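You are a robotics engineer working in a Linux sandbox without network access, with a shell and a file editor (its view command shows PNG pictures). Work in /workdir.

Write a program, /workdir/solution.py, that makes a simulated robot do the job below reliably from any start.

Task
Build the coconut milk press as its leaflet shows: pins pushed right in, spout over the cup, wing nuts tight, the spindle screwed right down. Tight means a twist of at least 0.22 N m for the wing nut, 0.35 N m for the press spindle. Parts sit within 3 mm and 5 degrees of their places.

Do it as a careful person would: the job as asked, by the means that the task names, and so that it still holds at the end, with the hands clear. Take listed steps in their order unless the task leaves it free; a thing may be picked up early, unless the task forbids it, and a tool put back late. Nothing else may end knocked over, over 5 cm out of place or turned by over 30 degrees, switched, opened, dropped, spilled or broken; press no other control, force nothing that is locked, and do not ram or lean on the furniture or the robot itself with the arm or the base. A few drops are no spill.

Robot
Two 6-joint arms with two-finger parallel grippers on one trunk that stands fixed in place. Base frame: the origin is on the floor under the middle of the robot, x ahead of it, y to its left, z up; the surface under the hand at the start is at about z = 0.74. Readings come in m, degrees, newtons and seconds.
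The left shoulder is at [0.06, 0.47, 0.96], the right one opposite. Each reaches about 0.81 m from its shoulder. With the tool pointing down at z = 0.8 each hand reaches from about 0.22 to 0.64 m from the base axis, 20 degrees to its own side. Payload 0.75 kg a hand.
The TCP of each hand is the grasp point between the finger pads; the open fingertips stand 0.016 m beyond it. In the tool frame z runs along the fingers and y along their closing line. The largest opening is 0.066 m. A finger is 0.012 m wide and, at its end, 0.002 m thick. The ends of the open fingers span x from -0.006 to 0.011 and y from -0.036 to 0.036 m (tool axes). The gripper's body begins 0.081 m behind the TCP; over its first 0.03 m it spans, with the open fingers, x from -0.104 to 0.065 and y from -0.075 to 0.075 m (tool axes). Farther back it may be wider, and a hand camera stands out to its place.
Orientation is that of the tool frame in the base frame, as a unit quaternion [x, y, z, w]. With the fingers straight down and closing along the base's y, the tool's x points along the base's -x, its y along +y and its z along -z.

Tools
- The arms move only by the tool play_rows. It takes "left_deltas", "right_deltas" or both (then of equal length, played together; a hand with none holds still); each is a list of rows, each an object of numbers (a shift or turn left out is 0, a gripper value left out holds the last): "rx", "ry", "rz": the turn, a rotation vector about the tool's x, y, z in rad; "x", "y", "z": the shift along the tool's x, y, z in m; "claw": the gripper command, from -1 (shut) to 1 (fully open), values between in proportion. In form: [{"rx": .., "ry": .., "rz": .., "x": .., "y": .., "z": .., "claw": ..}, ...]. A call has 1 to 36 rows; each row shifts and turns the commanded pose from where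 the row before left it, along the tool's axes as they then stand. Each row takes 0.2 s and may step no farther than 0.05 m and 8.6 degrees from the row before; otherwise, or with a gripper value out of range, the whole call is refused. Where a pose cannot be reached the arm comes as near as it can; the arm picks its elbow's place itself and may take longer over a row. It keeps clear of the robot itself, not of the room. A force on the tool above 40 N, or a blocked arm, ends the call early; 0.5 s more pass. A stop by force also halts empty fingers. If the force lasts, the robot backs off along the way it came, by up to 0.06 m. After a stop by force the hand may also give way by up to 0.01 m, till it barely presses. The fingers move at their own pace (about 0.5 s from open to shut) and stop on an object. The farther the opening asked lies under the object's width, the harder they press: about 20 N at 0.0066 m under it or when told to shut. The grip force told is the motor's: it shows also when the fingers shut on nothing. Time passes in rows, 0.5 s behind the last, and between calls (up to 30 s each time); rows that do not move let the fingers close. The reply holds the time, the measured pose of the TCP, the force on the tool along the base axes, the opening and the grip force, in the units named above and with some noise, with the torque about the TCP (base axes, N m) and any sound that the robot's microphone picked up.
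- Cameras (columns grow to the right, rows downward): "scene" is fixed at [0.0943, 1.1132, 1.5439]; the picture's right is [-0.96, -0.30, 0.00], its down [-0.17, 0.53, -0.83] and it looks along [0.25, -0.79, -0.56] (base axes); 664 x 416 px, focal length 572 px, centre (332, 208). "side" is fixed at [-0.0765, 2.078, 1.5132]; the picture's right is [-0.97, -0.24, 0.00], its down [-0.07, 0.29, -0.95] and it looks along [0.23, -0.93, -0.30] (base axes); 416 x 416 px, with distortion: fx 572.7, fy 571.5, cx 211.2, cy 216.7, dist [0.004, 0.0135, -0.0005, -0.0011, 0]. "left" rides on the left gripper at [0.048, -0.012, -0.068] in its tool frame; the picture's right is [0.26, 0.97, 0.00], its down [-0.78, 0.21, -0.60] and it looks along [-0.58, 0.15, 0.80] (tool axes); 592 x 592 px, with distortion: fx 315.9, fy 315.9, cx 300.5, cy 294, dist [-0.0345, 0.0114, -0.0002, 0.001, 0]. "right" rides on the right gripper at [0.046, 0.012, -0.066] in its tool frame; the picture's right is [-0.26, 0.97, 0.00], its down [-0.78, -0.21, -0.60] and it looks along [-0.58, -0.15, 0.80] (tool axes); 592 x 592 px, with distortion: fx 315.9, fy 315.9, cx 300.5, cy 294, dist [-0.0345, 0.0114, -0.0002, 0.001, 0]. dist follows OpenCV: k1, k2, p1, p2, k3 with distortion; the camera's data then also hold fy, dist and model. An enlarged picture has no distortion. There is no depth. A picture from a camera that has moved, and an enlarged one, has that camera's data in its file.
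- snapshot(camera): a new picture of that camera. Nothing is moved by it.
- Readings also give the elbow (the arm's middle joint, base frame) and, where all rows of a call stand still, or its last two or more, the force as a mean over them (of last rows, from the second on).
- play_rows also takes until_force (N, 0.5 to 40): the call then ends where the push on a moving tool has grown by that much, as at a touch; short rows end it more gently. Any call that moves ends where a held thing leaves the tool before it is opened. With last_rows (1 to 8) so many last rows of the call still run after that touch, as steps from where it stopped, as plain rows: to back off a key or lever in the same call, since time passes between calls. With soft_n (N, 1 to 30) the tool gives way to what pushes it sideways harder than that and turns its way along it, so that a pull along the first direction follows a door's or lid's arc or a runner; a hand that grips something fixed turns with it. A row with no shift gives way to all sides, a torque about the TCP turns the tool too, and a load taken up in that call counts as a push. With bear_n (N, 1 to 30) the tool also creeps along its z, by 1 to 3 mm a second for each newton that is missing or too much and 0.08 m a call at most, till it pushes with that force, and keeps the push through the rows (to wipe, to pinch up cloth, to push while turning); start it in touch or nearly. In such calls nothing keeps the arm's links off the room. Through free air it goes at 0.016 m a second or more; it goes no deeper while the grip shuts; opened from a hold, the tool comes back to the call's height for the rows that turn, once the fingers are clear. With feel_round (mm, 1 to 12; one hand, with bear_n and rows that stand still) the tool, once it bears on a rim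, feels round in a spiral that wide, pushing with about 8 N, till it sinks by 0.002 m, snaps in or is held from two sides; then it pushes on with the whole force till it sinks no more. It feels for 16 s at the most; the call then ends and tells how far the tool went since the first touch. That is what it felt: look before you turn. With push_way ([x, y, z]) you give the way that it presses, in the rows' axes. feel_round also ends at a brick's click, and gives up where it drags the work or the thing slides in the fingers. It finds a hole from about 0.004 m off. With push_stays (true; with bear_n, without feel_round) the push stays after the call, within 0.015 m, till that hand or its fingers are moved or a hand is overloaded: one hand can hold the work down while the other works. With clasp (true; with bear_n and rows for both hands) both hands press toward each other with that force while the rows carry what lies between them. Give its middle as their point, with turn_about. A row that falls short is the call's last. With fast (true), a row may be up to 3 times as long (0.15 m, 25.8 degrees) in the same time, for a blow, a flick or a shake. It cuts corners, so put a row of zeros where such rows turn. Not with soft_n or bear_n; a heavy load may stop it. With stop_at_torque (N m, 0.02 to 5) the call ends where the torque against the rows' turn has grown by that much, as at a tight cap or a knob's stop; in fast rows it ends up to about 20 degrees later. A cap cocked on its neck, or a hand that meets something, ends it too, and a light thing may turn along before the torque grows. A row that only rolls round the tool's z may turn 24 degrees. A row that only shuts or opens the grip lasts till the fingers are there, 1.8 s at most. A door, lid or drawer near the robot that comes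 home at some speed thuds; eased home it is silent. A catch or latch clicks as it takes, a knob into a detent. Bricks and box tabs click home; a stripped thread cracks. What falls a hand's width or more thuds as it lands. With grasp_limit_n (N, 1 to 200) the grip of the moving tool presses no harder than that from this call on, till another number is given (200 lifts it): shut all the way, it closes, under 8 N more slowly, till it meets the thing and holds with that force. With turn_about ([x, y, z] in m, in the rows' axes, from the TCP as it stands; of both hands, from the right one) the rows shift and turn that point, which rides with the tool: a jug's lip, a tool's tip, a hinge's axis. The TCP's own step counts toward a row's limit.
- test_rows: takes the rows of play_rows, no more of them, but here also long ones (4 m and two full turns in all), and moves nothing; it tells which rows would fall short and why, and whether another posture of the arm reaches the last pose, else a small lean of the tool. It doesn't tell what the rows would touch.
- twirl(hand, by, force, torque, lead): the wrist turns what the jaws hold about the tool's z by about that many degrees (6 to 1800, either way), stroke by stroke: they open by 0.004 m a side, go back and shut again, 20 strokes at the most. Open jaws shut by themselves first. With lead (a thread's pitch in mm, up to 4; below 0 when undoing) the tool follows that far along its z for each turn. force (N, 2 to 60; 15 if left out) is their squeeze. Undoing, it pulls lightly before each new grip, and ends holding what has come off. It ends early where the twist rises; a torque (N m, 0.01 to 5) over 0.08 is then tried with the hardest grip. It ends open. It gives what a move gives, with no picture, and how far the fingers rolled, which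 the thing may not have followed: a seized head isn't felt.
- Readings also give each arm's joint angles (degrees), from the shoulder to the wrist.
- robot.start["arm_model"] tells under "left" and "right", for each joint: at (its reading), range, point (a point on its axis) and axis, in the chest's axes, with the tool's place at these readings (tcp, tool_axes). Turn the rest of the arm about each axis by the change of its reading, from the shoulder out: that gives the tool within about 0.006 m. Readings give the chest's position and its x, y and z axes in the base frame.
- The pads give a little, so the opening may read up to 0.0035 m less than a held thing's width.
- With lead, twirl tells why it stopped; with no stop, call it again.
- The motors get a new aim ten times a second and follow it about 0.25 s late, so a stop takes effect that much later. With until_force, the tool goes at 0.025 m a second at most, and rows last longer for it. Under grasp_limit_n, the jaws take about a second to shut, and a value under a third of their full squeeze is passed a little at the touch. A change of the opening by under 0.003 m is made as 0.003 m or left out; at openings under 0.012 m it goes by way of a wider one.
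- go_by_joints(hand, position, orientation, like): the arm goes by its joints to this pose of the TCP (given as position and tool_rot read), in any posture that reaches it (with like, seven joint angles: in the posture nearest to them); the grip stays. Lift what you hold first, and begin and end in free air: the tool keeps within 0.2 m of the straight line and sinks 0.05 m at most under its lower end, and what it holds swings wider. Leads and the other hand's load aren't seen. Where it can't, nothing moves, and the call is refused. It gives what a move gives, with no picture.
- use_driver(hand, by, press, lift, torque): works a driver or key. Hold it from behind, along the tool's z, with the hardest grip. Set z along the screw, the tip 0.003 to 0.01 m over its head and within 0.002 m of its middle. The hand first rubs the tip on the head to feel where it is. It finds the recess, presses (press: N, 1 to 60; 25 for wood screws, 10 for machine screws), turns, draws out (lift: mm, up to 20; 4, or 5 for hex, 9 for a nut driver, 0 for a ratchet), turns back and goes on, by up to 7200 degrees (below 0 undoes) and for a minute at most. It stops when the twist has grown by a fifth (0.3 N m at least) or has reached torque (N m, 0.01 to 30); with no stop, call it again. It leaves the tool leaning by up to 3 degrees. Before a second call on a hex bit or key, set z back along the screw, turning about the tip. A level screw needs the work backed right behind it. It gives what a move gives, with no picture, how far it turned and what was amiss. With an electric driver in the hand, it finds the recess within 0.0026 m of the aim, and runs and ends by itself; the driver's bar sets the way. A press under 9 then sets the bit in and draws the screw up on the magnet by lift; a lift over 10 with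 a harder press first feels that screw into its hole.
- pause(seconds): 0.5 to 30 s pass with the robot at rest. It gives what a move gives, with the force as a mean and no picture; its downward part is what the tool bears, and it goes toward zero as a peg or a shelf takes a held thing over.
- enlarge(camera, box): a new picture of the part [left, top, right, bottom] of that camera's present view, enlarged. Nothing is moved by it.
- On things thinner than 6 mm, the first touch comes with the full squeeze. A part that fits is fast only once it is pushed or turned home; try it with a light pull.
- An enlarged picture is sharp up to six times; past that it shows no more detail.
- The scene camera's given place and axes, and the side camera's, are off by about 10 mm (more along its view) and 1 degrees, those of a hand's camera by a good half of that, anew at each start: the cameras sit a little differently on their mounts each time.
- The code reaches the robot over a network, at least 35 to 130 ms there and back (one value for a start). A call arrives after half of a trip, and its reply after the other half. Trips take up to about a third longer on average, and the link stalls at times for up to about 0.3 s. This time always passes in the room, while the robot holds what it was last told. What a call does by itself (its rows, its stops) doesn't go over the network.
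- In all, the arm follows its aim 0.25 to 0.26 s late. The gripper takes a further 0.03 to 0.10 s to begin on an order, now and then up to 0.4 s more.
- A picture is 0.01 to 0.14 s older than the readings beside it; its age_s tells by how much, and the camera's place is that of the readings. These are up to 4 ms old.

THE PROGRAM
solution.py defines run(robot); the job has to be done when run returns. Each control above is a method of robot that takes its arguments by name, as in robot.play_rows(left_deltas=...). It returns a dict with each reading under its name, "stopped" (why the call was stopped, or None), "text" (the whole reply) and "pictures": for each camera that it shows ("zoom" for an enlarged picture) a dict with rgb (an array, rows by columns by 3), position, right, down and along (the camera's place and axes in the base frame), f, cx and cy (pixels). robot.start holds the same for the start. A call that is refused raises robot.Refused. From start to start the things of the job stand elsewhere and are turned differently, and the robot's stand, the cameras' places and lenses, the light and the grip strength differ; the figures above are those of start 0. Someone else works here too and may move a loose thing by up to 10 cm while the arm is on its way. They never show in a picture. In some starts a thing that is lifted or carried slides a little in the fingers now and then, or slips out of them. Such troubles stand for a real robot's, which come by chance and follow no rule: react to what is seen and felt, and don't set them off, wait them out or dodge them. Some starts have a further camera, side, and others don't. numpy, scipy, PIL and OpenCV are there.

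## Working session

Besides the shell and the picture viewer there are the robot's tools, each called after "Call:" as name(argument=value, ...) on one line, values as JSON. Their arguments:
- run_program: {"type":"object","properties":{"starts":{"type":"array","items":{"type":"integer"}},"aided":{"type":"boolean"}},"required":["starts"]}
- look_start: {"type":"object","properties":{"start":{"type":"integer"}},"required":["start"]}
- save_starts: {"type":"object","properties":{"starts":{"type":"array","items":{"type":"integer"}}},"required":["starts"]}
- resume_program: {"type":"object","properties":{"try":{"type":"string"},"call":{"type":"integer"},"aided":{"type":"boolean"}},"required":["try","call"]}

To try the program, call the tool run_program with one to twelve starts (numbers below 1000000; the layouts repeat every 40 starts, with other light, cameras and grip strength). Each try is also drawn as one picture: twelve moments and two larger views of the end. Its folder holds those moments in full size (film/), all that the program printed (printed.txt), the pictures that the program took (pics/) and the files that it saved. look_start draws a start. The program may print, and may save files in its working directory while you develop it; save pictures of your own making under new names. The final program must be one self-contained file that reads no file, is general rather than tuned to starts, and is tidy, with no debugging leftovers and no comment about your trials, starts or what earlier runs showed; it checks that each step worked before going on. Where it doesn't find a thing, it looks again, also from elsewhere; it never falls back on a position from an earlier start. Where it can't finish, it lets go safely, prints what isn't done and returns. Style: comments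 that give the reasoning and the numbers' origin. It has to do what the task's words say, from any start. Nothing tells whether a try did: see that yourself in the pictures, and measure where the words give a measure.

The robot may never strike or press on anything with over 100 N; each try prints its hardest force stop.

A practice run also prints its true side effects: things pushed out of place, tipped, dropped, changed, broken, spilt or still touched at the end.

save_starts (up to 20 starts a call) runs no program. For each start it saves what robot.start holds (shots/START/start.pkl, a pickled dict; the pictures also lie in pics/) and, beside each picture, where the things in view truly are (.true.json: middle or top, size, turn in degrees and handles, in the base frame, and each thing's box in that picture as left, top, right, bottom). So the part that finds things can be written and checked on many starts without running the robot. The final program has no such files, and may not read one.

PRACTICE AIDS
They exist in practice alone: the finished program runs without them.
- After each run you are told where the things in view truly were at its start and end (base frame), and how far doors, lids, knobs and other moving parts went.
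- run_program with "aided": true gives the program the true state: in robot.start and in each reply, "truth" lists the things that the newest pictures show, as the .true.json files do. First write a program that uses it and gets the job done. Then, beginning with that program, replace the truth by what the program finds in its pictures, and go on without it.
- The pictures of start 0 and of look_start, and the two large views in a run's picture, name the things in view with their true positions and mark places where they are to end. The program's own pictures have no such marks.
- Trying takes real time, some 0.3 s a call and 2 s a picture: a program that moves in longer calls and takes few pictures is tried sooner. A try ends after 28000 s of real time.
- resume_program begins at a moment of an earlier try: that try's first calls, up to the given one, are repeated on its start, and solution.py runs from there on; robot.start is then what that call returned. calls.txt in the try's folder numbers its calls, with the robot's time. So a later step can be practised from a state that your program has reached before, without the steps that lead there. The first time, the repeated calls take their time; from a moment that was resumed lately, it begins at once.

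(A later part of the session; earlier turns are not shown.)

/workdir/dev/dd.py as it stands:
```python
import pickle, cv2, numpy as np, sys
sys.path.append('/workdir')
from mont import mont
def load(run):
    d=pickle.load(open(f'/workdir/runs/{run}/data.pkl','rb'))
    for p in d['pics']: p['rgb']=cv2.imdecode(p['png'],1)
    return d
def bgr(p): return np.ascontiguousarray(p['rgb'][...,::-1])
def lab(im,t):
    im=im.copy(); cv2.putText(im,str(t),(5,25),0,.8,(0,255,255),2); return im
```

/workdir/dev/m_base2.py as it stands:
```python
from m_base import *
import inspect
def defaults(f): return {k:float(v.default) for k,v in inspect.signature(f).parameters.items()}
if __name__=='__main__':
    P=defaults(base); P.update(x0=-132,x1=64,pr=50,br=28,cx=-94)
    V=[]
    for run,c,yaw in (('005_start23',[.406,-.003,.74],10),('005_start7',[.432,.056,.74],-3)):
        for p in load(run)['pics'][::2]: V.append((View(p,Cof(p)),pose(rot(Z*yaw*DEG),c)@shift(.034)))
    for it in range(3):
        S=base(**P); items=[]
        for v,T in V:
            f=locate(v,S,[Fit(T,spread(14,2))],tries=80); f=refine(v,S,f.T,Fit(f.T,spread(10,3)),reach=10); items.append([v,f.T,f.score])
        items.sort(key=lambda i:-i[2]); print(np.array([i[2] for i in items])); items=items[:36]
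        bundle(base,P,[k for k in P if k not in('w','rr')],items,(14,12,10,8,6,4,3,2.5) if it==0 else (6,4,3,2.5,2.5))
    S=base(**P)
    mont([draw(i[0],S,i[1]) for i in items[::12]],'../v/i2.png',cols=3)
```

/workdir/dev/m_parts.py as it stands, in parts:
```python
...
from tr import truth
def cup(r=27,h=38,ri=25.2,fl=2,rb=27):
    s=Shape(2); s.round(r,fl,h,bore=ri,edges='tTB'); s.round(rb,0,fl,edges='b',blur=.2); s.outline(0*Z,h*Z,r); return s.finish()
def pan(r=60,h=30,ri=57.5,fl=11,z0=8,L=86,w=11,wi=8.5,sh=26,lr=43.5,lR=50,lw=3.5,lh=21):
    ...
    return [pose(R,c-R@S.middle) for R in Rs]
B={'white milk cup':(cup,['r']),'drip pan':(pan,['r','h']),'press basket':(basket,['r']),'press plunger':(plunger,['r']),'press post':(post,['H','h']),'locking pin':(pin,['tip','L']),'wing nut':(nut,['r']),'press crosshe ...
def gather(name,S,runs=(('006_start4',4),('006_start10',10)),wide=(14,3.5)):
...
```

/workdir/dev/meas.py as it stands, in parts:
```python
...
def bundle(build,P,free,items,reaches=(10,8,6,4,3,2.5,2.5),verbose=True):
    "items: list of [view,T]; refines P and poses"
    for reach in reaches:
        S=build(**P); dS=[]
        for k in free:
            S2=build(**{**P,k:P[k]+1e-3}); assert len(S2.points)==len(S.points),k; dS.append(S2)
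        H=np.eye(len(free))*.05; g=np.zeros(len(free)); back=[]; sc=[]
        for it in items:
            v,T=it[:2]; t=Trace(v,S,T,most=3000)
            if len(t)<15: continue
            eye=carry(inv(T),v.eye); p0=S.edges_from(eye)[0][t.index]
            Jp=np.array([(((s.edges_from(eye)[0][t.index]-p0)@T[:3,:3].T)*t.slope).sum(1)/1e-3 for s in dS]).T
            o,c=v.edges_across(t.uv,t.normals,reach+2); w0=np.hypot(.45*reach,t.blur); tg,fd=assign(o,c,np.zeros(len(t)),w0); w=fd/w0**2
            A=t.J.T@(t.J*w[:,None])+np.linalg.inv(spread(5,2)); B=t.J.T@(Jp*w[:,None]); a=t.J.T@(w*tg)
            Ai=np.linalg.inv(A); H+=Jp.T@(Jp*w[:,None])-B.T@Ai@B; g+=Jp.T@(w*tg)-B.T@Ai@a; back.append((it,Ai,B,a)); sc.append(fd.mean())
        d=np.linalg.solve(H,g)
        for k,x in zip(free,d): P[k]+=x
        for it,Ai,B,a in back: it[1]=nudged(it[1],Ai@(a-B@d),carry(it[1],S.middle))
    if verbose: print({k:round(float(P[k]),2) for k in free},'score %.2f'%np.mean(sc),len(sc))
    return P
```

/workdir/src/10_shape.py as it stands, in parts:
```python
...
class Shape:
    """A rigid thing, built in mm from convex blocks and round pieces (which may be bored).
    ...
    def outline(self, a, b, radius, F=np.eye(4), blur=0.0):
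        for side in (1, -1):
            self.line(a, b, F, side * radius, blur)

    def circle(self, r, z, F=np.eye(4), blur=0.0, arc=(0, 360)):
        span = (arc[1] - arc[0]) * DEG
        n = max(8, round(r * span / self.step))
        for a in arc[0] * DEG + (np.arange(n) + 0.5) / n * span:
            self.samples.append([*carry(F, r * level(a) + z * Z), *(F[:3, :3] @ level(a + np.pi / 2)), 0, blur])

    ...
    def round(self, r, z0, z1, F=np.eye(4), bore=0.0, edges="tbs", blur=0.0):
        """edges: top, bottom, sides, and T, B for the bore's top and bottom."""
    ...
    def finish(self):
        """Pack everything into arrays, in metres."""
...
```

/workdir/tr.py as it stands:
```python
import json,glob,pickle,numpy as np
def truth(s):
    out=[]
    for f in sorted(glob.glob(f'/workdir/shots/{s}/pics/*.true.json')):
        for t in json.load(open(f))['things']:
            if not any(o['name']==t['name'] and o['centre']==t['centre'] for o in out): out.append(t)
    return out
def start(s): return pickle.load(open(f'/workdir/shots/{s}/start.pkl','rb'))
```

```bash
cd /workdir/dev; python3 - <<'EOF'
import re
s=open('meas.py').read()
s=s.replace("S2=build(**{**P,k:P[k]+1e-3}); assert len(S2.points)==len(S.points),k; dS.append(S2)","S2=build(**{**P,k:P[k]+1e-3}); dS.append(S2 if len(S2.points)==len(S.points) else S)")
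open('meas.py','w').write(s)
s=open('m_parts.py').read()
s=s.replace("""def cup(r=27,h=38,ri=25.2,fl=2,rb=27):
    s=Shape(2); s.round(r,fl,h,bore=ri,edges='tTB'); s.round(rb,0,fl,edges='b',blur=.2); s.outline(0*Z,h*Z,r); return s.finish()""",
"""def cup(r=27,h=38,ri=25.5,fl=2,rb=25.5,rf=24.5):
    s=Shape(2); s.round(r,h-1,h,bore=ri,edges='tT'); s.round(min(rb,r),fl,h-1,bore=max(rf,ri)-.0 if max(rf,ri)<rb-.6 else rb-.6,edges=''); s.round(rb,0,fl,edges='b',blur=.2); s.circle(rf,fl)
    for k in range(12): s.outline(k*3*Z+Z,(k*3+3)*Z,rb+(r-rb)*(k*3+2)/h)
    return s.finish()""")
s=s.replace("(cup,['r'])","(cup,['r','h'])").replace("(basket,['r'])","(basket,['r','h'])").replace("(plunger,['r'])","(plunger,['r','h'])")
open('m_parts.py','w').write(s)
EOF
time python3 m_parts.py
```

```text
white milk cup [0.96 0.94 0.93 0.92 0.92 0.9  0.9  0.9  0.9 ]
{'ri': 25.44, 'fl': 4.12, 'rb': 24.89, 'rf': 23.55} score 0.92 9
drip pan [0.86 0.86 0.86 0.85 0.85 0.84 0.83 0.83 0.83]
{'ri': 57.0, 'fl': 13.08, 'z0': 9.14, 'L': 85.89, 'w': 10.77, 'wi': 8.34, 'sh': 26.79, 'lr': 43.6, 'lR': 50.24, 'lw': 4.16, 'lh': 18.01} score 0.86 9
press basket [0.83 0.83 0.81 0.81 0.79 0.78 0.75 0.65 0.64]
{'ri': 40.59} score 0.75 9
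press plunger [0.88 0.88 0.88 0.88 0.88 0.87 0.87 0.85]
{'t': 7.34, 'rs': 10.98, 'rt': 10.03, 'ch': 1.3} score 0.88 8
press post [0.78 0.77 0.75 0.75 0.75 0.74 0.74 0.72 0.72]
{'a': 7.29, 'r': 3.53, 'zl': 34.78, 'zh': 26.25, 'rh': 3.54, 'rt': 2.8} score 0.74 9
locking pin [0.71 0.68 0.68 0.68 0.67 0.64 0.63 0.61 0.6 ]
{'R': 8.28, 'r': 3.07, 'ch': 3.0, 'rt': 1.38} score 0.64 9
wing nut [0.88 0.83 0.82 0.82 0.81 0.8  0.79 0.76 0.76]
{'h': 12.46, 'ri': 4.09, 't': 1.83, 'ax': 8.33, 'az': 4.53, 'bx': 17.58, 'bz': 10.86, 'cx': 19.48, 'cz': 19.77, 'dx': 13.38, 'dz': 21.49, 'ex': 8.27, 'ez': 14.13} score 0.81 9
press crosshead [0.85 0.8  0.76 0.75 0.75 0.75 0.75 0.75 0.74]
{'w': 15.94, 'h': 16.09, 'r': 15.22, 'H': 26.62, 'ri': 9.43, 'hy': 79.75, 'hr': 4.38} score 0.77 9
press spindle [0.74 0.71 0.69 0.68 0.66 0.65 0.63 0.63 0.62]
{'r': 7.92, 'z1': 40.43, 'zb': 77.16, 'rb': 4.98, 'k0': 30.66, 'k1': 54.23, 'rk': 7.86, 'rt': 5.44} score 0.66 9
press frame board [0.87 0.85 0.85 0.79 0.78 0.77 0.77 0.76 0.75 0.75 0.74 0.73 0.73 0.73 0.73 0.71 0.7  0.7  0.7  0.7  0.7  0.69 0.69 0.69 0.69 0.69 0.69 0.67]
{'t': 6.7, 'px': 100.47, 'p1': 85.15, 'p2': 24.98, 'a': 15.08, 'ph': 22.99, 'ai': 9.93, 'sx': 85.45, 'sy': -60.23, 'sr': 17.96, 'sH': 48.91, 'si': 8.86} score 0.74 28
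real	1m17.912s
user	1m16.167s
sys	0m1.443s
```

View /workdir/v/i3.png

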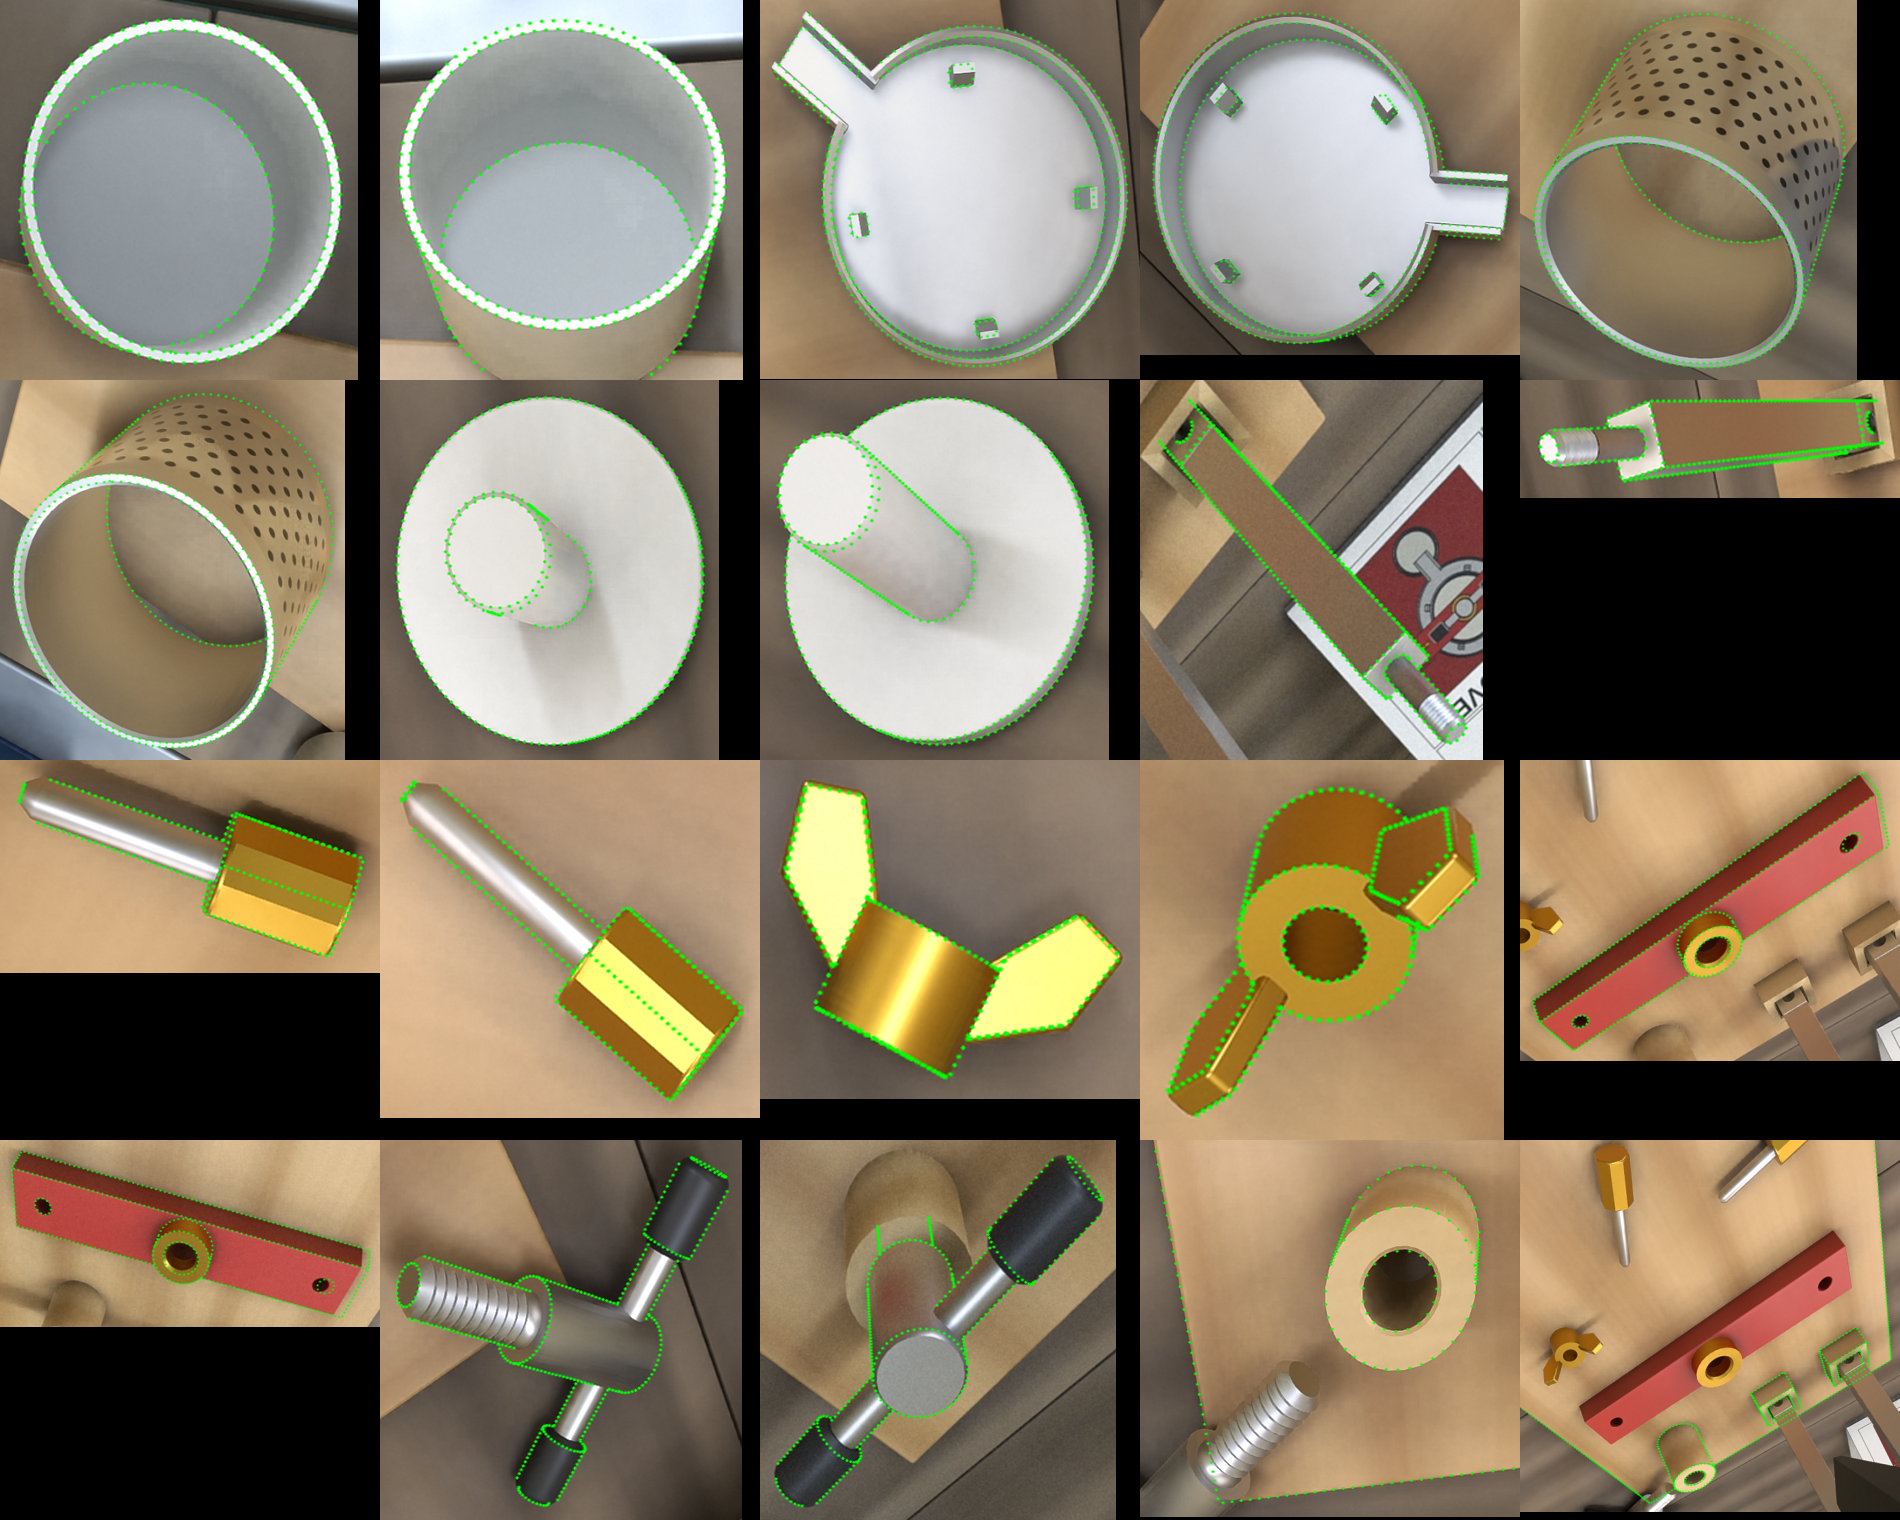

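```bash
cd /workdir; ls; ls src dev runs; wc -l src/* dev/*.py
```

```text
dev
mont.py
pics
runs
shots
solution.py
src
start0
tr.py
v
dev:
__pycache__
c1.py
c2.py
calib.pkl
dd.py
dry.py
k0.py
m_base.py
m_base2.py
m_base3.py
m_base4.py
m_parts.py
meas.py

runs:
003_start0
004_start0
005_start0
005_start23
005_start7
006_start10
006_start4

src:
00_head.py
10_shape.py
20_fit.py
  129 src/00_head.py
  138 src/10_shape.py
  215 src/20_fit.py
   22 dev/c1.py
   26 dev/c2.py
   10 dev/dd.py
    0 dev/dry.py
   94 dev/k0.py
   22 dev/m_base.py
   16 dev/m_base2.py
   15 dev/m_base3.py
   14 dev/m_base4.py
   79 dev/m_parts.py
   32 dev/meas.py
  812 total
```

```bash
cd /workdir; cat src/00_head.py src/10_shape.py
```

```text
"""Build the coconut milk press with two soft-jointed arms and their hand cameras."""
import itertools
import time

import cv2
import numpy as np
from scipy.spatial import ConvexHull

DEG = np.pi / 180
MM = 1e-3
X, Y, Z = np.eye(3)
HANDS = ("left", "right")


# ---------------------------------------------------------------- geometry
# A pose is a 4 x 4 matrix. A small change of a pose is six numbers: a shift and a rotation
# vector, both along the axes of the frame that the pose is given in.

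norm = np.linalg.norm


def unit(v):
    v = np.asarray(v, float)
    return v / np.maximum(norm(v, axis=-1, keepdims=True), 1e-12)


def cross(a, b):
    """Cross product along the last axis; several times quicker than numpy's on small arrays."""
    a, b = np.asarray(a, float), np.asarray(b, float)
    return a[..., [1, 2, 0]] * b[..., [2, 0, 1]] - a[..., [2, 0, 1]] * b[..., [1, 2, 0]]


def rot(v):
    """Matrix of a rotation vector."""
    return cv2.Rodrigues(np.array(v, float))[0]


def rotvec(R):
    """Rotation vector of a matrix."""
    v = np.array([R[2, 1] - R[1, 2], R[0, 2] - R[2, 0], R[1, 0] - R[0, 1]]) / 2
    s, c = norm(v), (np.trace(R[:3, :3]) - 1) / 2
    if c < -0.99:
        return cv2.Rodrigues(np.array(R[:3, :3]))[0].ravel()
    return v * (np.arctan2(s, c) / s) if s > 1e-12 else v


def pose(R=None, p=(0, 0, 0)):
    T = np.eye(4)
    if R is not None:
        T[:3, :3] = R
    T[:3, 3] = p
    return T


def shift(x=0.0, y=0.0, z=0.0):
    return pose(None, (x, y, z))


def turn(axis, angle):
    return pose(rot(np.asarray(axis, float) * angle))


def inv(T):
    return pose(T[:3, :3].T, -T[:3, :3].T @ T[:3, 3])


def carry(T, points):
    """Points taken out of the frame T."""
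    return np.asarray(points, float) @ T[:3, :3].T + T[:3, 3]


def moved(T, by):
    return pose(T[:3, :3], T[:3, 3] + by)


def nudged(T, change, about=None):
    """T after a small change whose rotation is about a point (T's origin if none is given)."""
    about = T[:3, 3] if about is None else about
    R = rot(change[3:])
    return pose(R @ T[:3, :3], about + R @ (T[:3, 3] - about) + change[:3])


def change(A, B, point=(0, 0, 0)):
    """The small change that takes A to B, told at a point of the moving body."""
    return np.r_[carry(B, point) - carry(A, point), rotvec(B[:3, :3] @ A[:3, :3].T)]


def between(A, B, t):
    return nudged(A, change(A, B) * t)


def angle(a, b):
    return float(np.arctan2(norm(cross(a, b)), np.dot(a, b)))


def swing(a, b):
    """The shortest rotation that takes direction a to direction b."""
    return rot(unit(cross(a, b)) * angle(a, b))


def heading(v):
    return float(np.arctan2(v[1], v[0]))


def wrap(a, period=2 * np.pi):
    return (a + period / 2) % period - period / 2


def level(a):
    """The level unit vector with this heading."""
    return np.array([np.cos(a), np.sin(a), 0.0])


def frame(z, y, p=(0, 0, 0)):
    """The pose with this z axis whose y axis lies as near as it can to the given one."""
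    z = unit(z)
    x = unit(cross(y, z))
    return pose(np.column_stack([x, cross(z, x), z]), p)


def spread(shift_mm, turn_deg):
    """Covariance of a pose from standard deviations, one for all axes or one for each."""
    return np.diag(np.r_[np.ones(3) * shift_mm * MM, np.ones(3) * turn_deg * DEG] ** 2)


def turned(cov, R):
    """A pose covariance taken out of the axes R."""
    M = np.kron(np.eye(2), R[:3, :3])
    return M @ cov @ M.T


# ---------------------------------------------------------------- shapes

class Shape:
    """A rigid thing, built in mm from convex blocks and round pieces (which may be bored).

    The solids tell what hides what and what would collide. The samples are points on the edges
    that a camera can see; one with a radius stands for the outline of a round piece or a rounded
    edge, which lies that far beside the sample, square to the line of sight.
    """

    def __init__(self, step=3.0):
        self.step = step
        self.blocks, self.rounds, self.samples, self.corners, self.paint = [], [], [], [], []

    def line(self, a, b, F=np.eye(4), radius=0.0, blur=0.0):
        """A straight edge. blur (mm) is how loosely the picture's edge is tied to it."""
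        a, b = carry(F, a), carry(F, b)
        n = max(1, round(norm(b - a) / self.step))
        for t in (np.arange(n) + 0.5) / n:
            self.samples.append([*(a + (b - a) * t), *unit(b - a), radius, blur])

    def outline(self, a, b, radius, F=np.eye(4), blur=0.0):
        for side in (1, -1):
            self.line(a, b, F, side * radius, blur)

    def circle(self, r, z, F=np.eye(4), blur=0.0, arc=(0, 360)):
        span = (arc[1] - arc[0]) * DEG
        n = max(8, round(r * span / self.step))
        for a in arc[0] * DEG + (np.arange(n) + 0.5) / n * span:
            self.samples.append([*carry(F, r * level(a) + z * Z), *(F[:3, :3] @ level(a + np.pi / 2)), 0, blur])

    def loop(self, polygon, z, F=np.eye(4), blur=0.0):
        for a, b in zip(polygon, np.roll(polygon, -1, 0)):
            self.line([*a, z], [*b, z], F, blur=blur)

    def hull(self, points, F=np.eye(4)):
        """A convex solid that has no edges of its own."""
        points = carry(F, points)
        self.blocks.append(np.unique(ConvexHull(points).equations.round(7), axis=0))
        self.corners += list(points)

    def prism(self, polygon, z0, z1, F=np.eye(4), edges="tbs", blur=0.0):
        """edges names those that show: top, bottom, sides."""
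        self.hull([[*p, z] for p in polygon for z in (z0, z1)], F)
        for letter, z in (("b", z0), ("t", z1)):
            if letter in edges:
                self.loop(polygon, z, F, blur)
        if "s" in edges:
            for p in polygon:
                self.line([*p, z0], [*p, z1], F, blur=blur)

    def round(self, r, z0, z1, F=np.eye(4), bore=0.0, edges="tbs", blur=0.0):
        """edges: top, bottom, sides, and T, B for the bore's top and bottom."""
        self.rounds.append([*carry(F, z0 * Z), *F[:3, 2], z1 - z0, r, bore])
        self.corners += [carry(F, r * level(a) + z * Z) for a in np.arange(16) * np.pi / 8 for z in (z0, z1)]
        for letter, radius, z in (("t", r, z1), ("b", r, z0), ("T", bore, z1), ("B", bore, z0)):
            if letter in edges:
                self.circle(radius, z, F, blur)
        if "s" in edges:
            self.outline(z0 * Z, z1 * Z, r, F, blur)

    def finish(self):
        """Pack everything into arrays, in metres."""
        s = np.array(self.samples).reshape(-1, 8)
        self.points, self.tangents, self.radii, self.blur = s[:, :3] * MM, s[:, 3:6], s[:, 6] * MM, s[:, 7] * MM
        faces = max([len(b) for b in self.blocks], default=1)
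        self.planes = np.array([np.resize(b, (faces, 4)) for b in self.blocks]).reshape(-1, faces, 4) * [1, 1, 1, MM]
        self.tubes = np.array(self.rounds).reshape(-1, 9) * [MM, MM, MM, 1, 1, 1, MM, MM, MM]
        self.corners = np.array(self.corners) * MM
        self.middle = (self.corners.min(0) + self.corners.max(0)) / 2
        self.size = norm(self.corners - self.middle, axis=1).max()
        return self

    def gap(self, points):
        """Distance of points from the solids, below zero inside; too small rather than too big."""
        best = np.full(len(points), np.inf)
        for planes in self.planes:
            best = np.minimum(best, (planes[:, :3] @ points.T + planes[:, 3:]).max(0))
        for t in self.tubes:
            d = points - t[:3]
            z = d @ t[3:6]
            r = np.sqrt(np.maximum(np.einsum("ij,ij->i", d, d) - z * z, 0))
            across = np.maximum(r - t[7], t[8] - r) if t[8] else r - t[7]
            best = np.minimum(best, np.maximum(across, np.maximum(-z, z - t[6])))
        return best

    def hides(self, eye, points, grow=-0.15 * MM):
        """Which points are hidden from the eye. The solids are shrunk a little by default, so
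        that they don't hide their own edges."""
        rays = points - eye
        hidden = np.zeros(len(points), bool)
        with np.errstate(all="ignore"):
            if len(self.planes):
                start = (self.planes[..., :3] @ eye + self.planes[..., 3] - grow)[..., None]
                rate = self.planes[..., :3] @ rays.T
                t = -start / rate
                enter = np.where(rate < 0, t, 0).max(1)
                leave = np.where(rate >= 0, t, 1).min(1)
                hidden |= (np.minimum(leave, 1) > np.maximum(enter, 0)).any(0)
            if len(self.tubes):
                d, axis = eye - self.tubes[:, :3], self.tubes[:, 3:6]
                length, r, bore = self.tubes[:, 6:].T[..., None]
                z, rate = (d * axis).sum(1, keepdims=True), axis @ rays.T
                a = (rays * rays).sum(1) - rate ** 2
                b = d @ rays.T - z * rate
                c = (d * d).sum(1, keepdims=True) - z * z
                t0, t1 = (-grow - z) / rate, (length + grow - z) / rate
                half = np.sqrt(b * b - a * (c - (r + grow) ** 2))
                enter = np.maximum(np.maximum(np.minimum(t0, t1), (-b - half) / a), 0)
                leave = np.minimum(np.minimum(np.maximum(t0, t1), (-b + half) / a), 1)
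                half = np.sqrt(b * b - a * (c - (bore - grow) ** 2))
                through = (bore > 0) & ((-b - half) / a <= enter) & ((-b + half) / a >= leave)
                hidden |= ((leave > enter) & ~through).any(0)
        return hidden

    def edges_from(self, eye):
        """The samples as seen from the eye, and which of them the shape itself leaves in view."""
        sight = eye - self.points
        sight -= self.tangents * (sight * self.tangents).sum(1, keepdims=True)
        far = np.maximum(norm(sight, axis=1, keepdims=True), 1e-6)
        r = self.radii[:, None]
        k = np.clip(r / far, -1, 1)
        points = self.points + r * (np.sqrt(1 - k * k) * cross(self.tangents, sight) + k * sight) / far
        return points, ~self.hides(eye, points)


def rectangle(x0, x1, y0, y1):
    return np.array([[x0, y0], [x1, y0], [x1, y1], [x0, y1]], float)


def square(half):
    return rectangle(-half, half, -half, half)


ALONG_X = turn(Y, np.pi / 2)     # frames whose z runs along the part's x or y
ALONG_Y = turn(X, -np.pi / 2)
```

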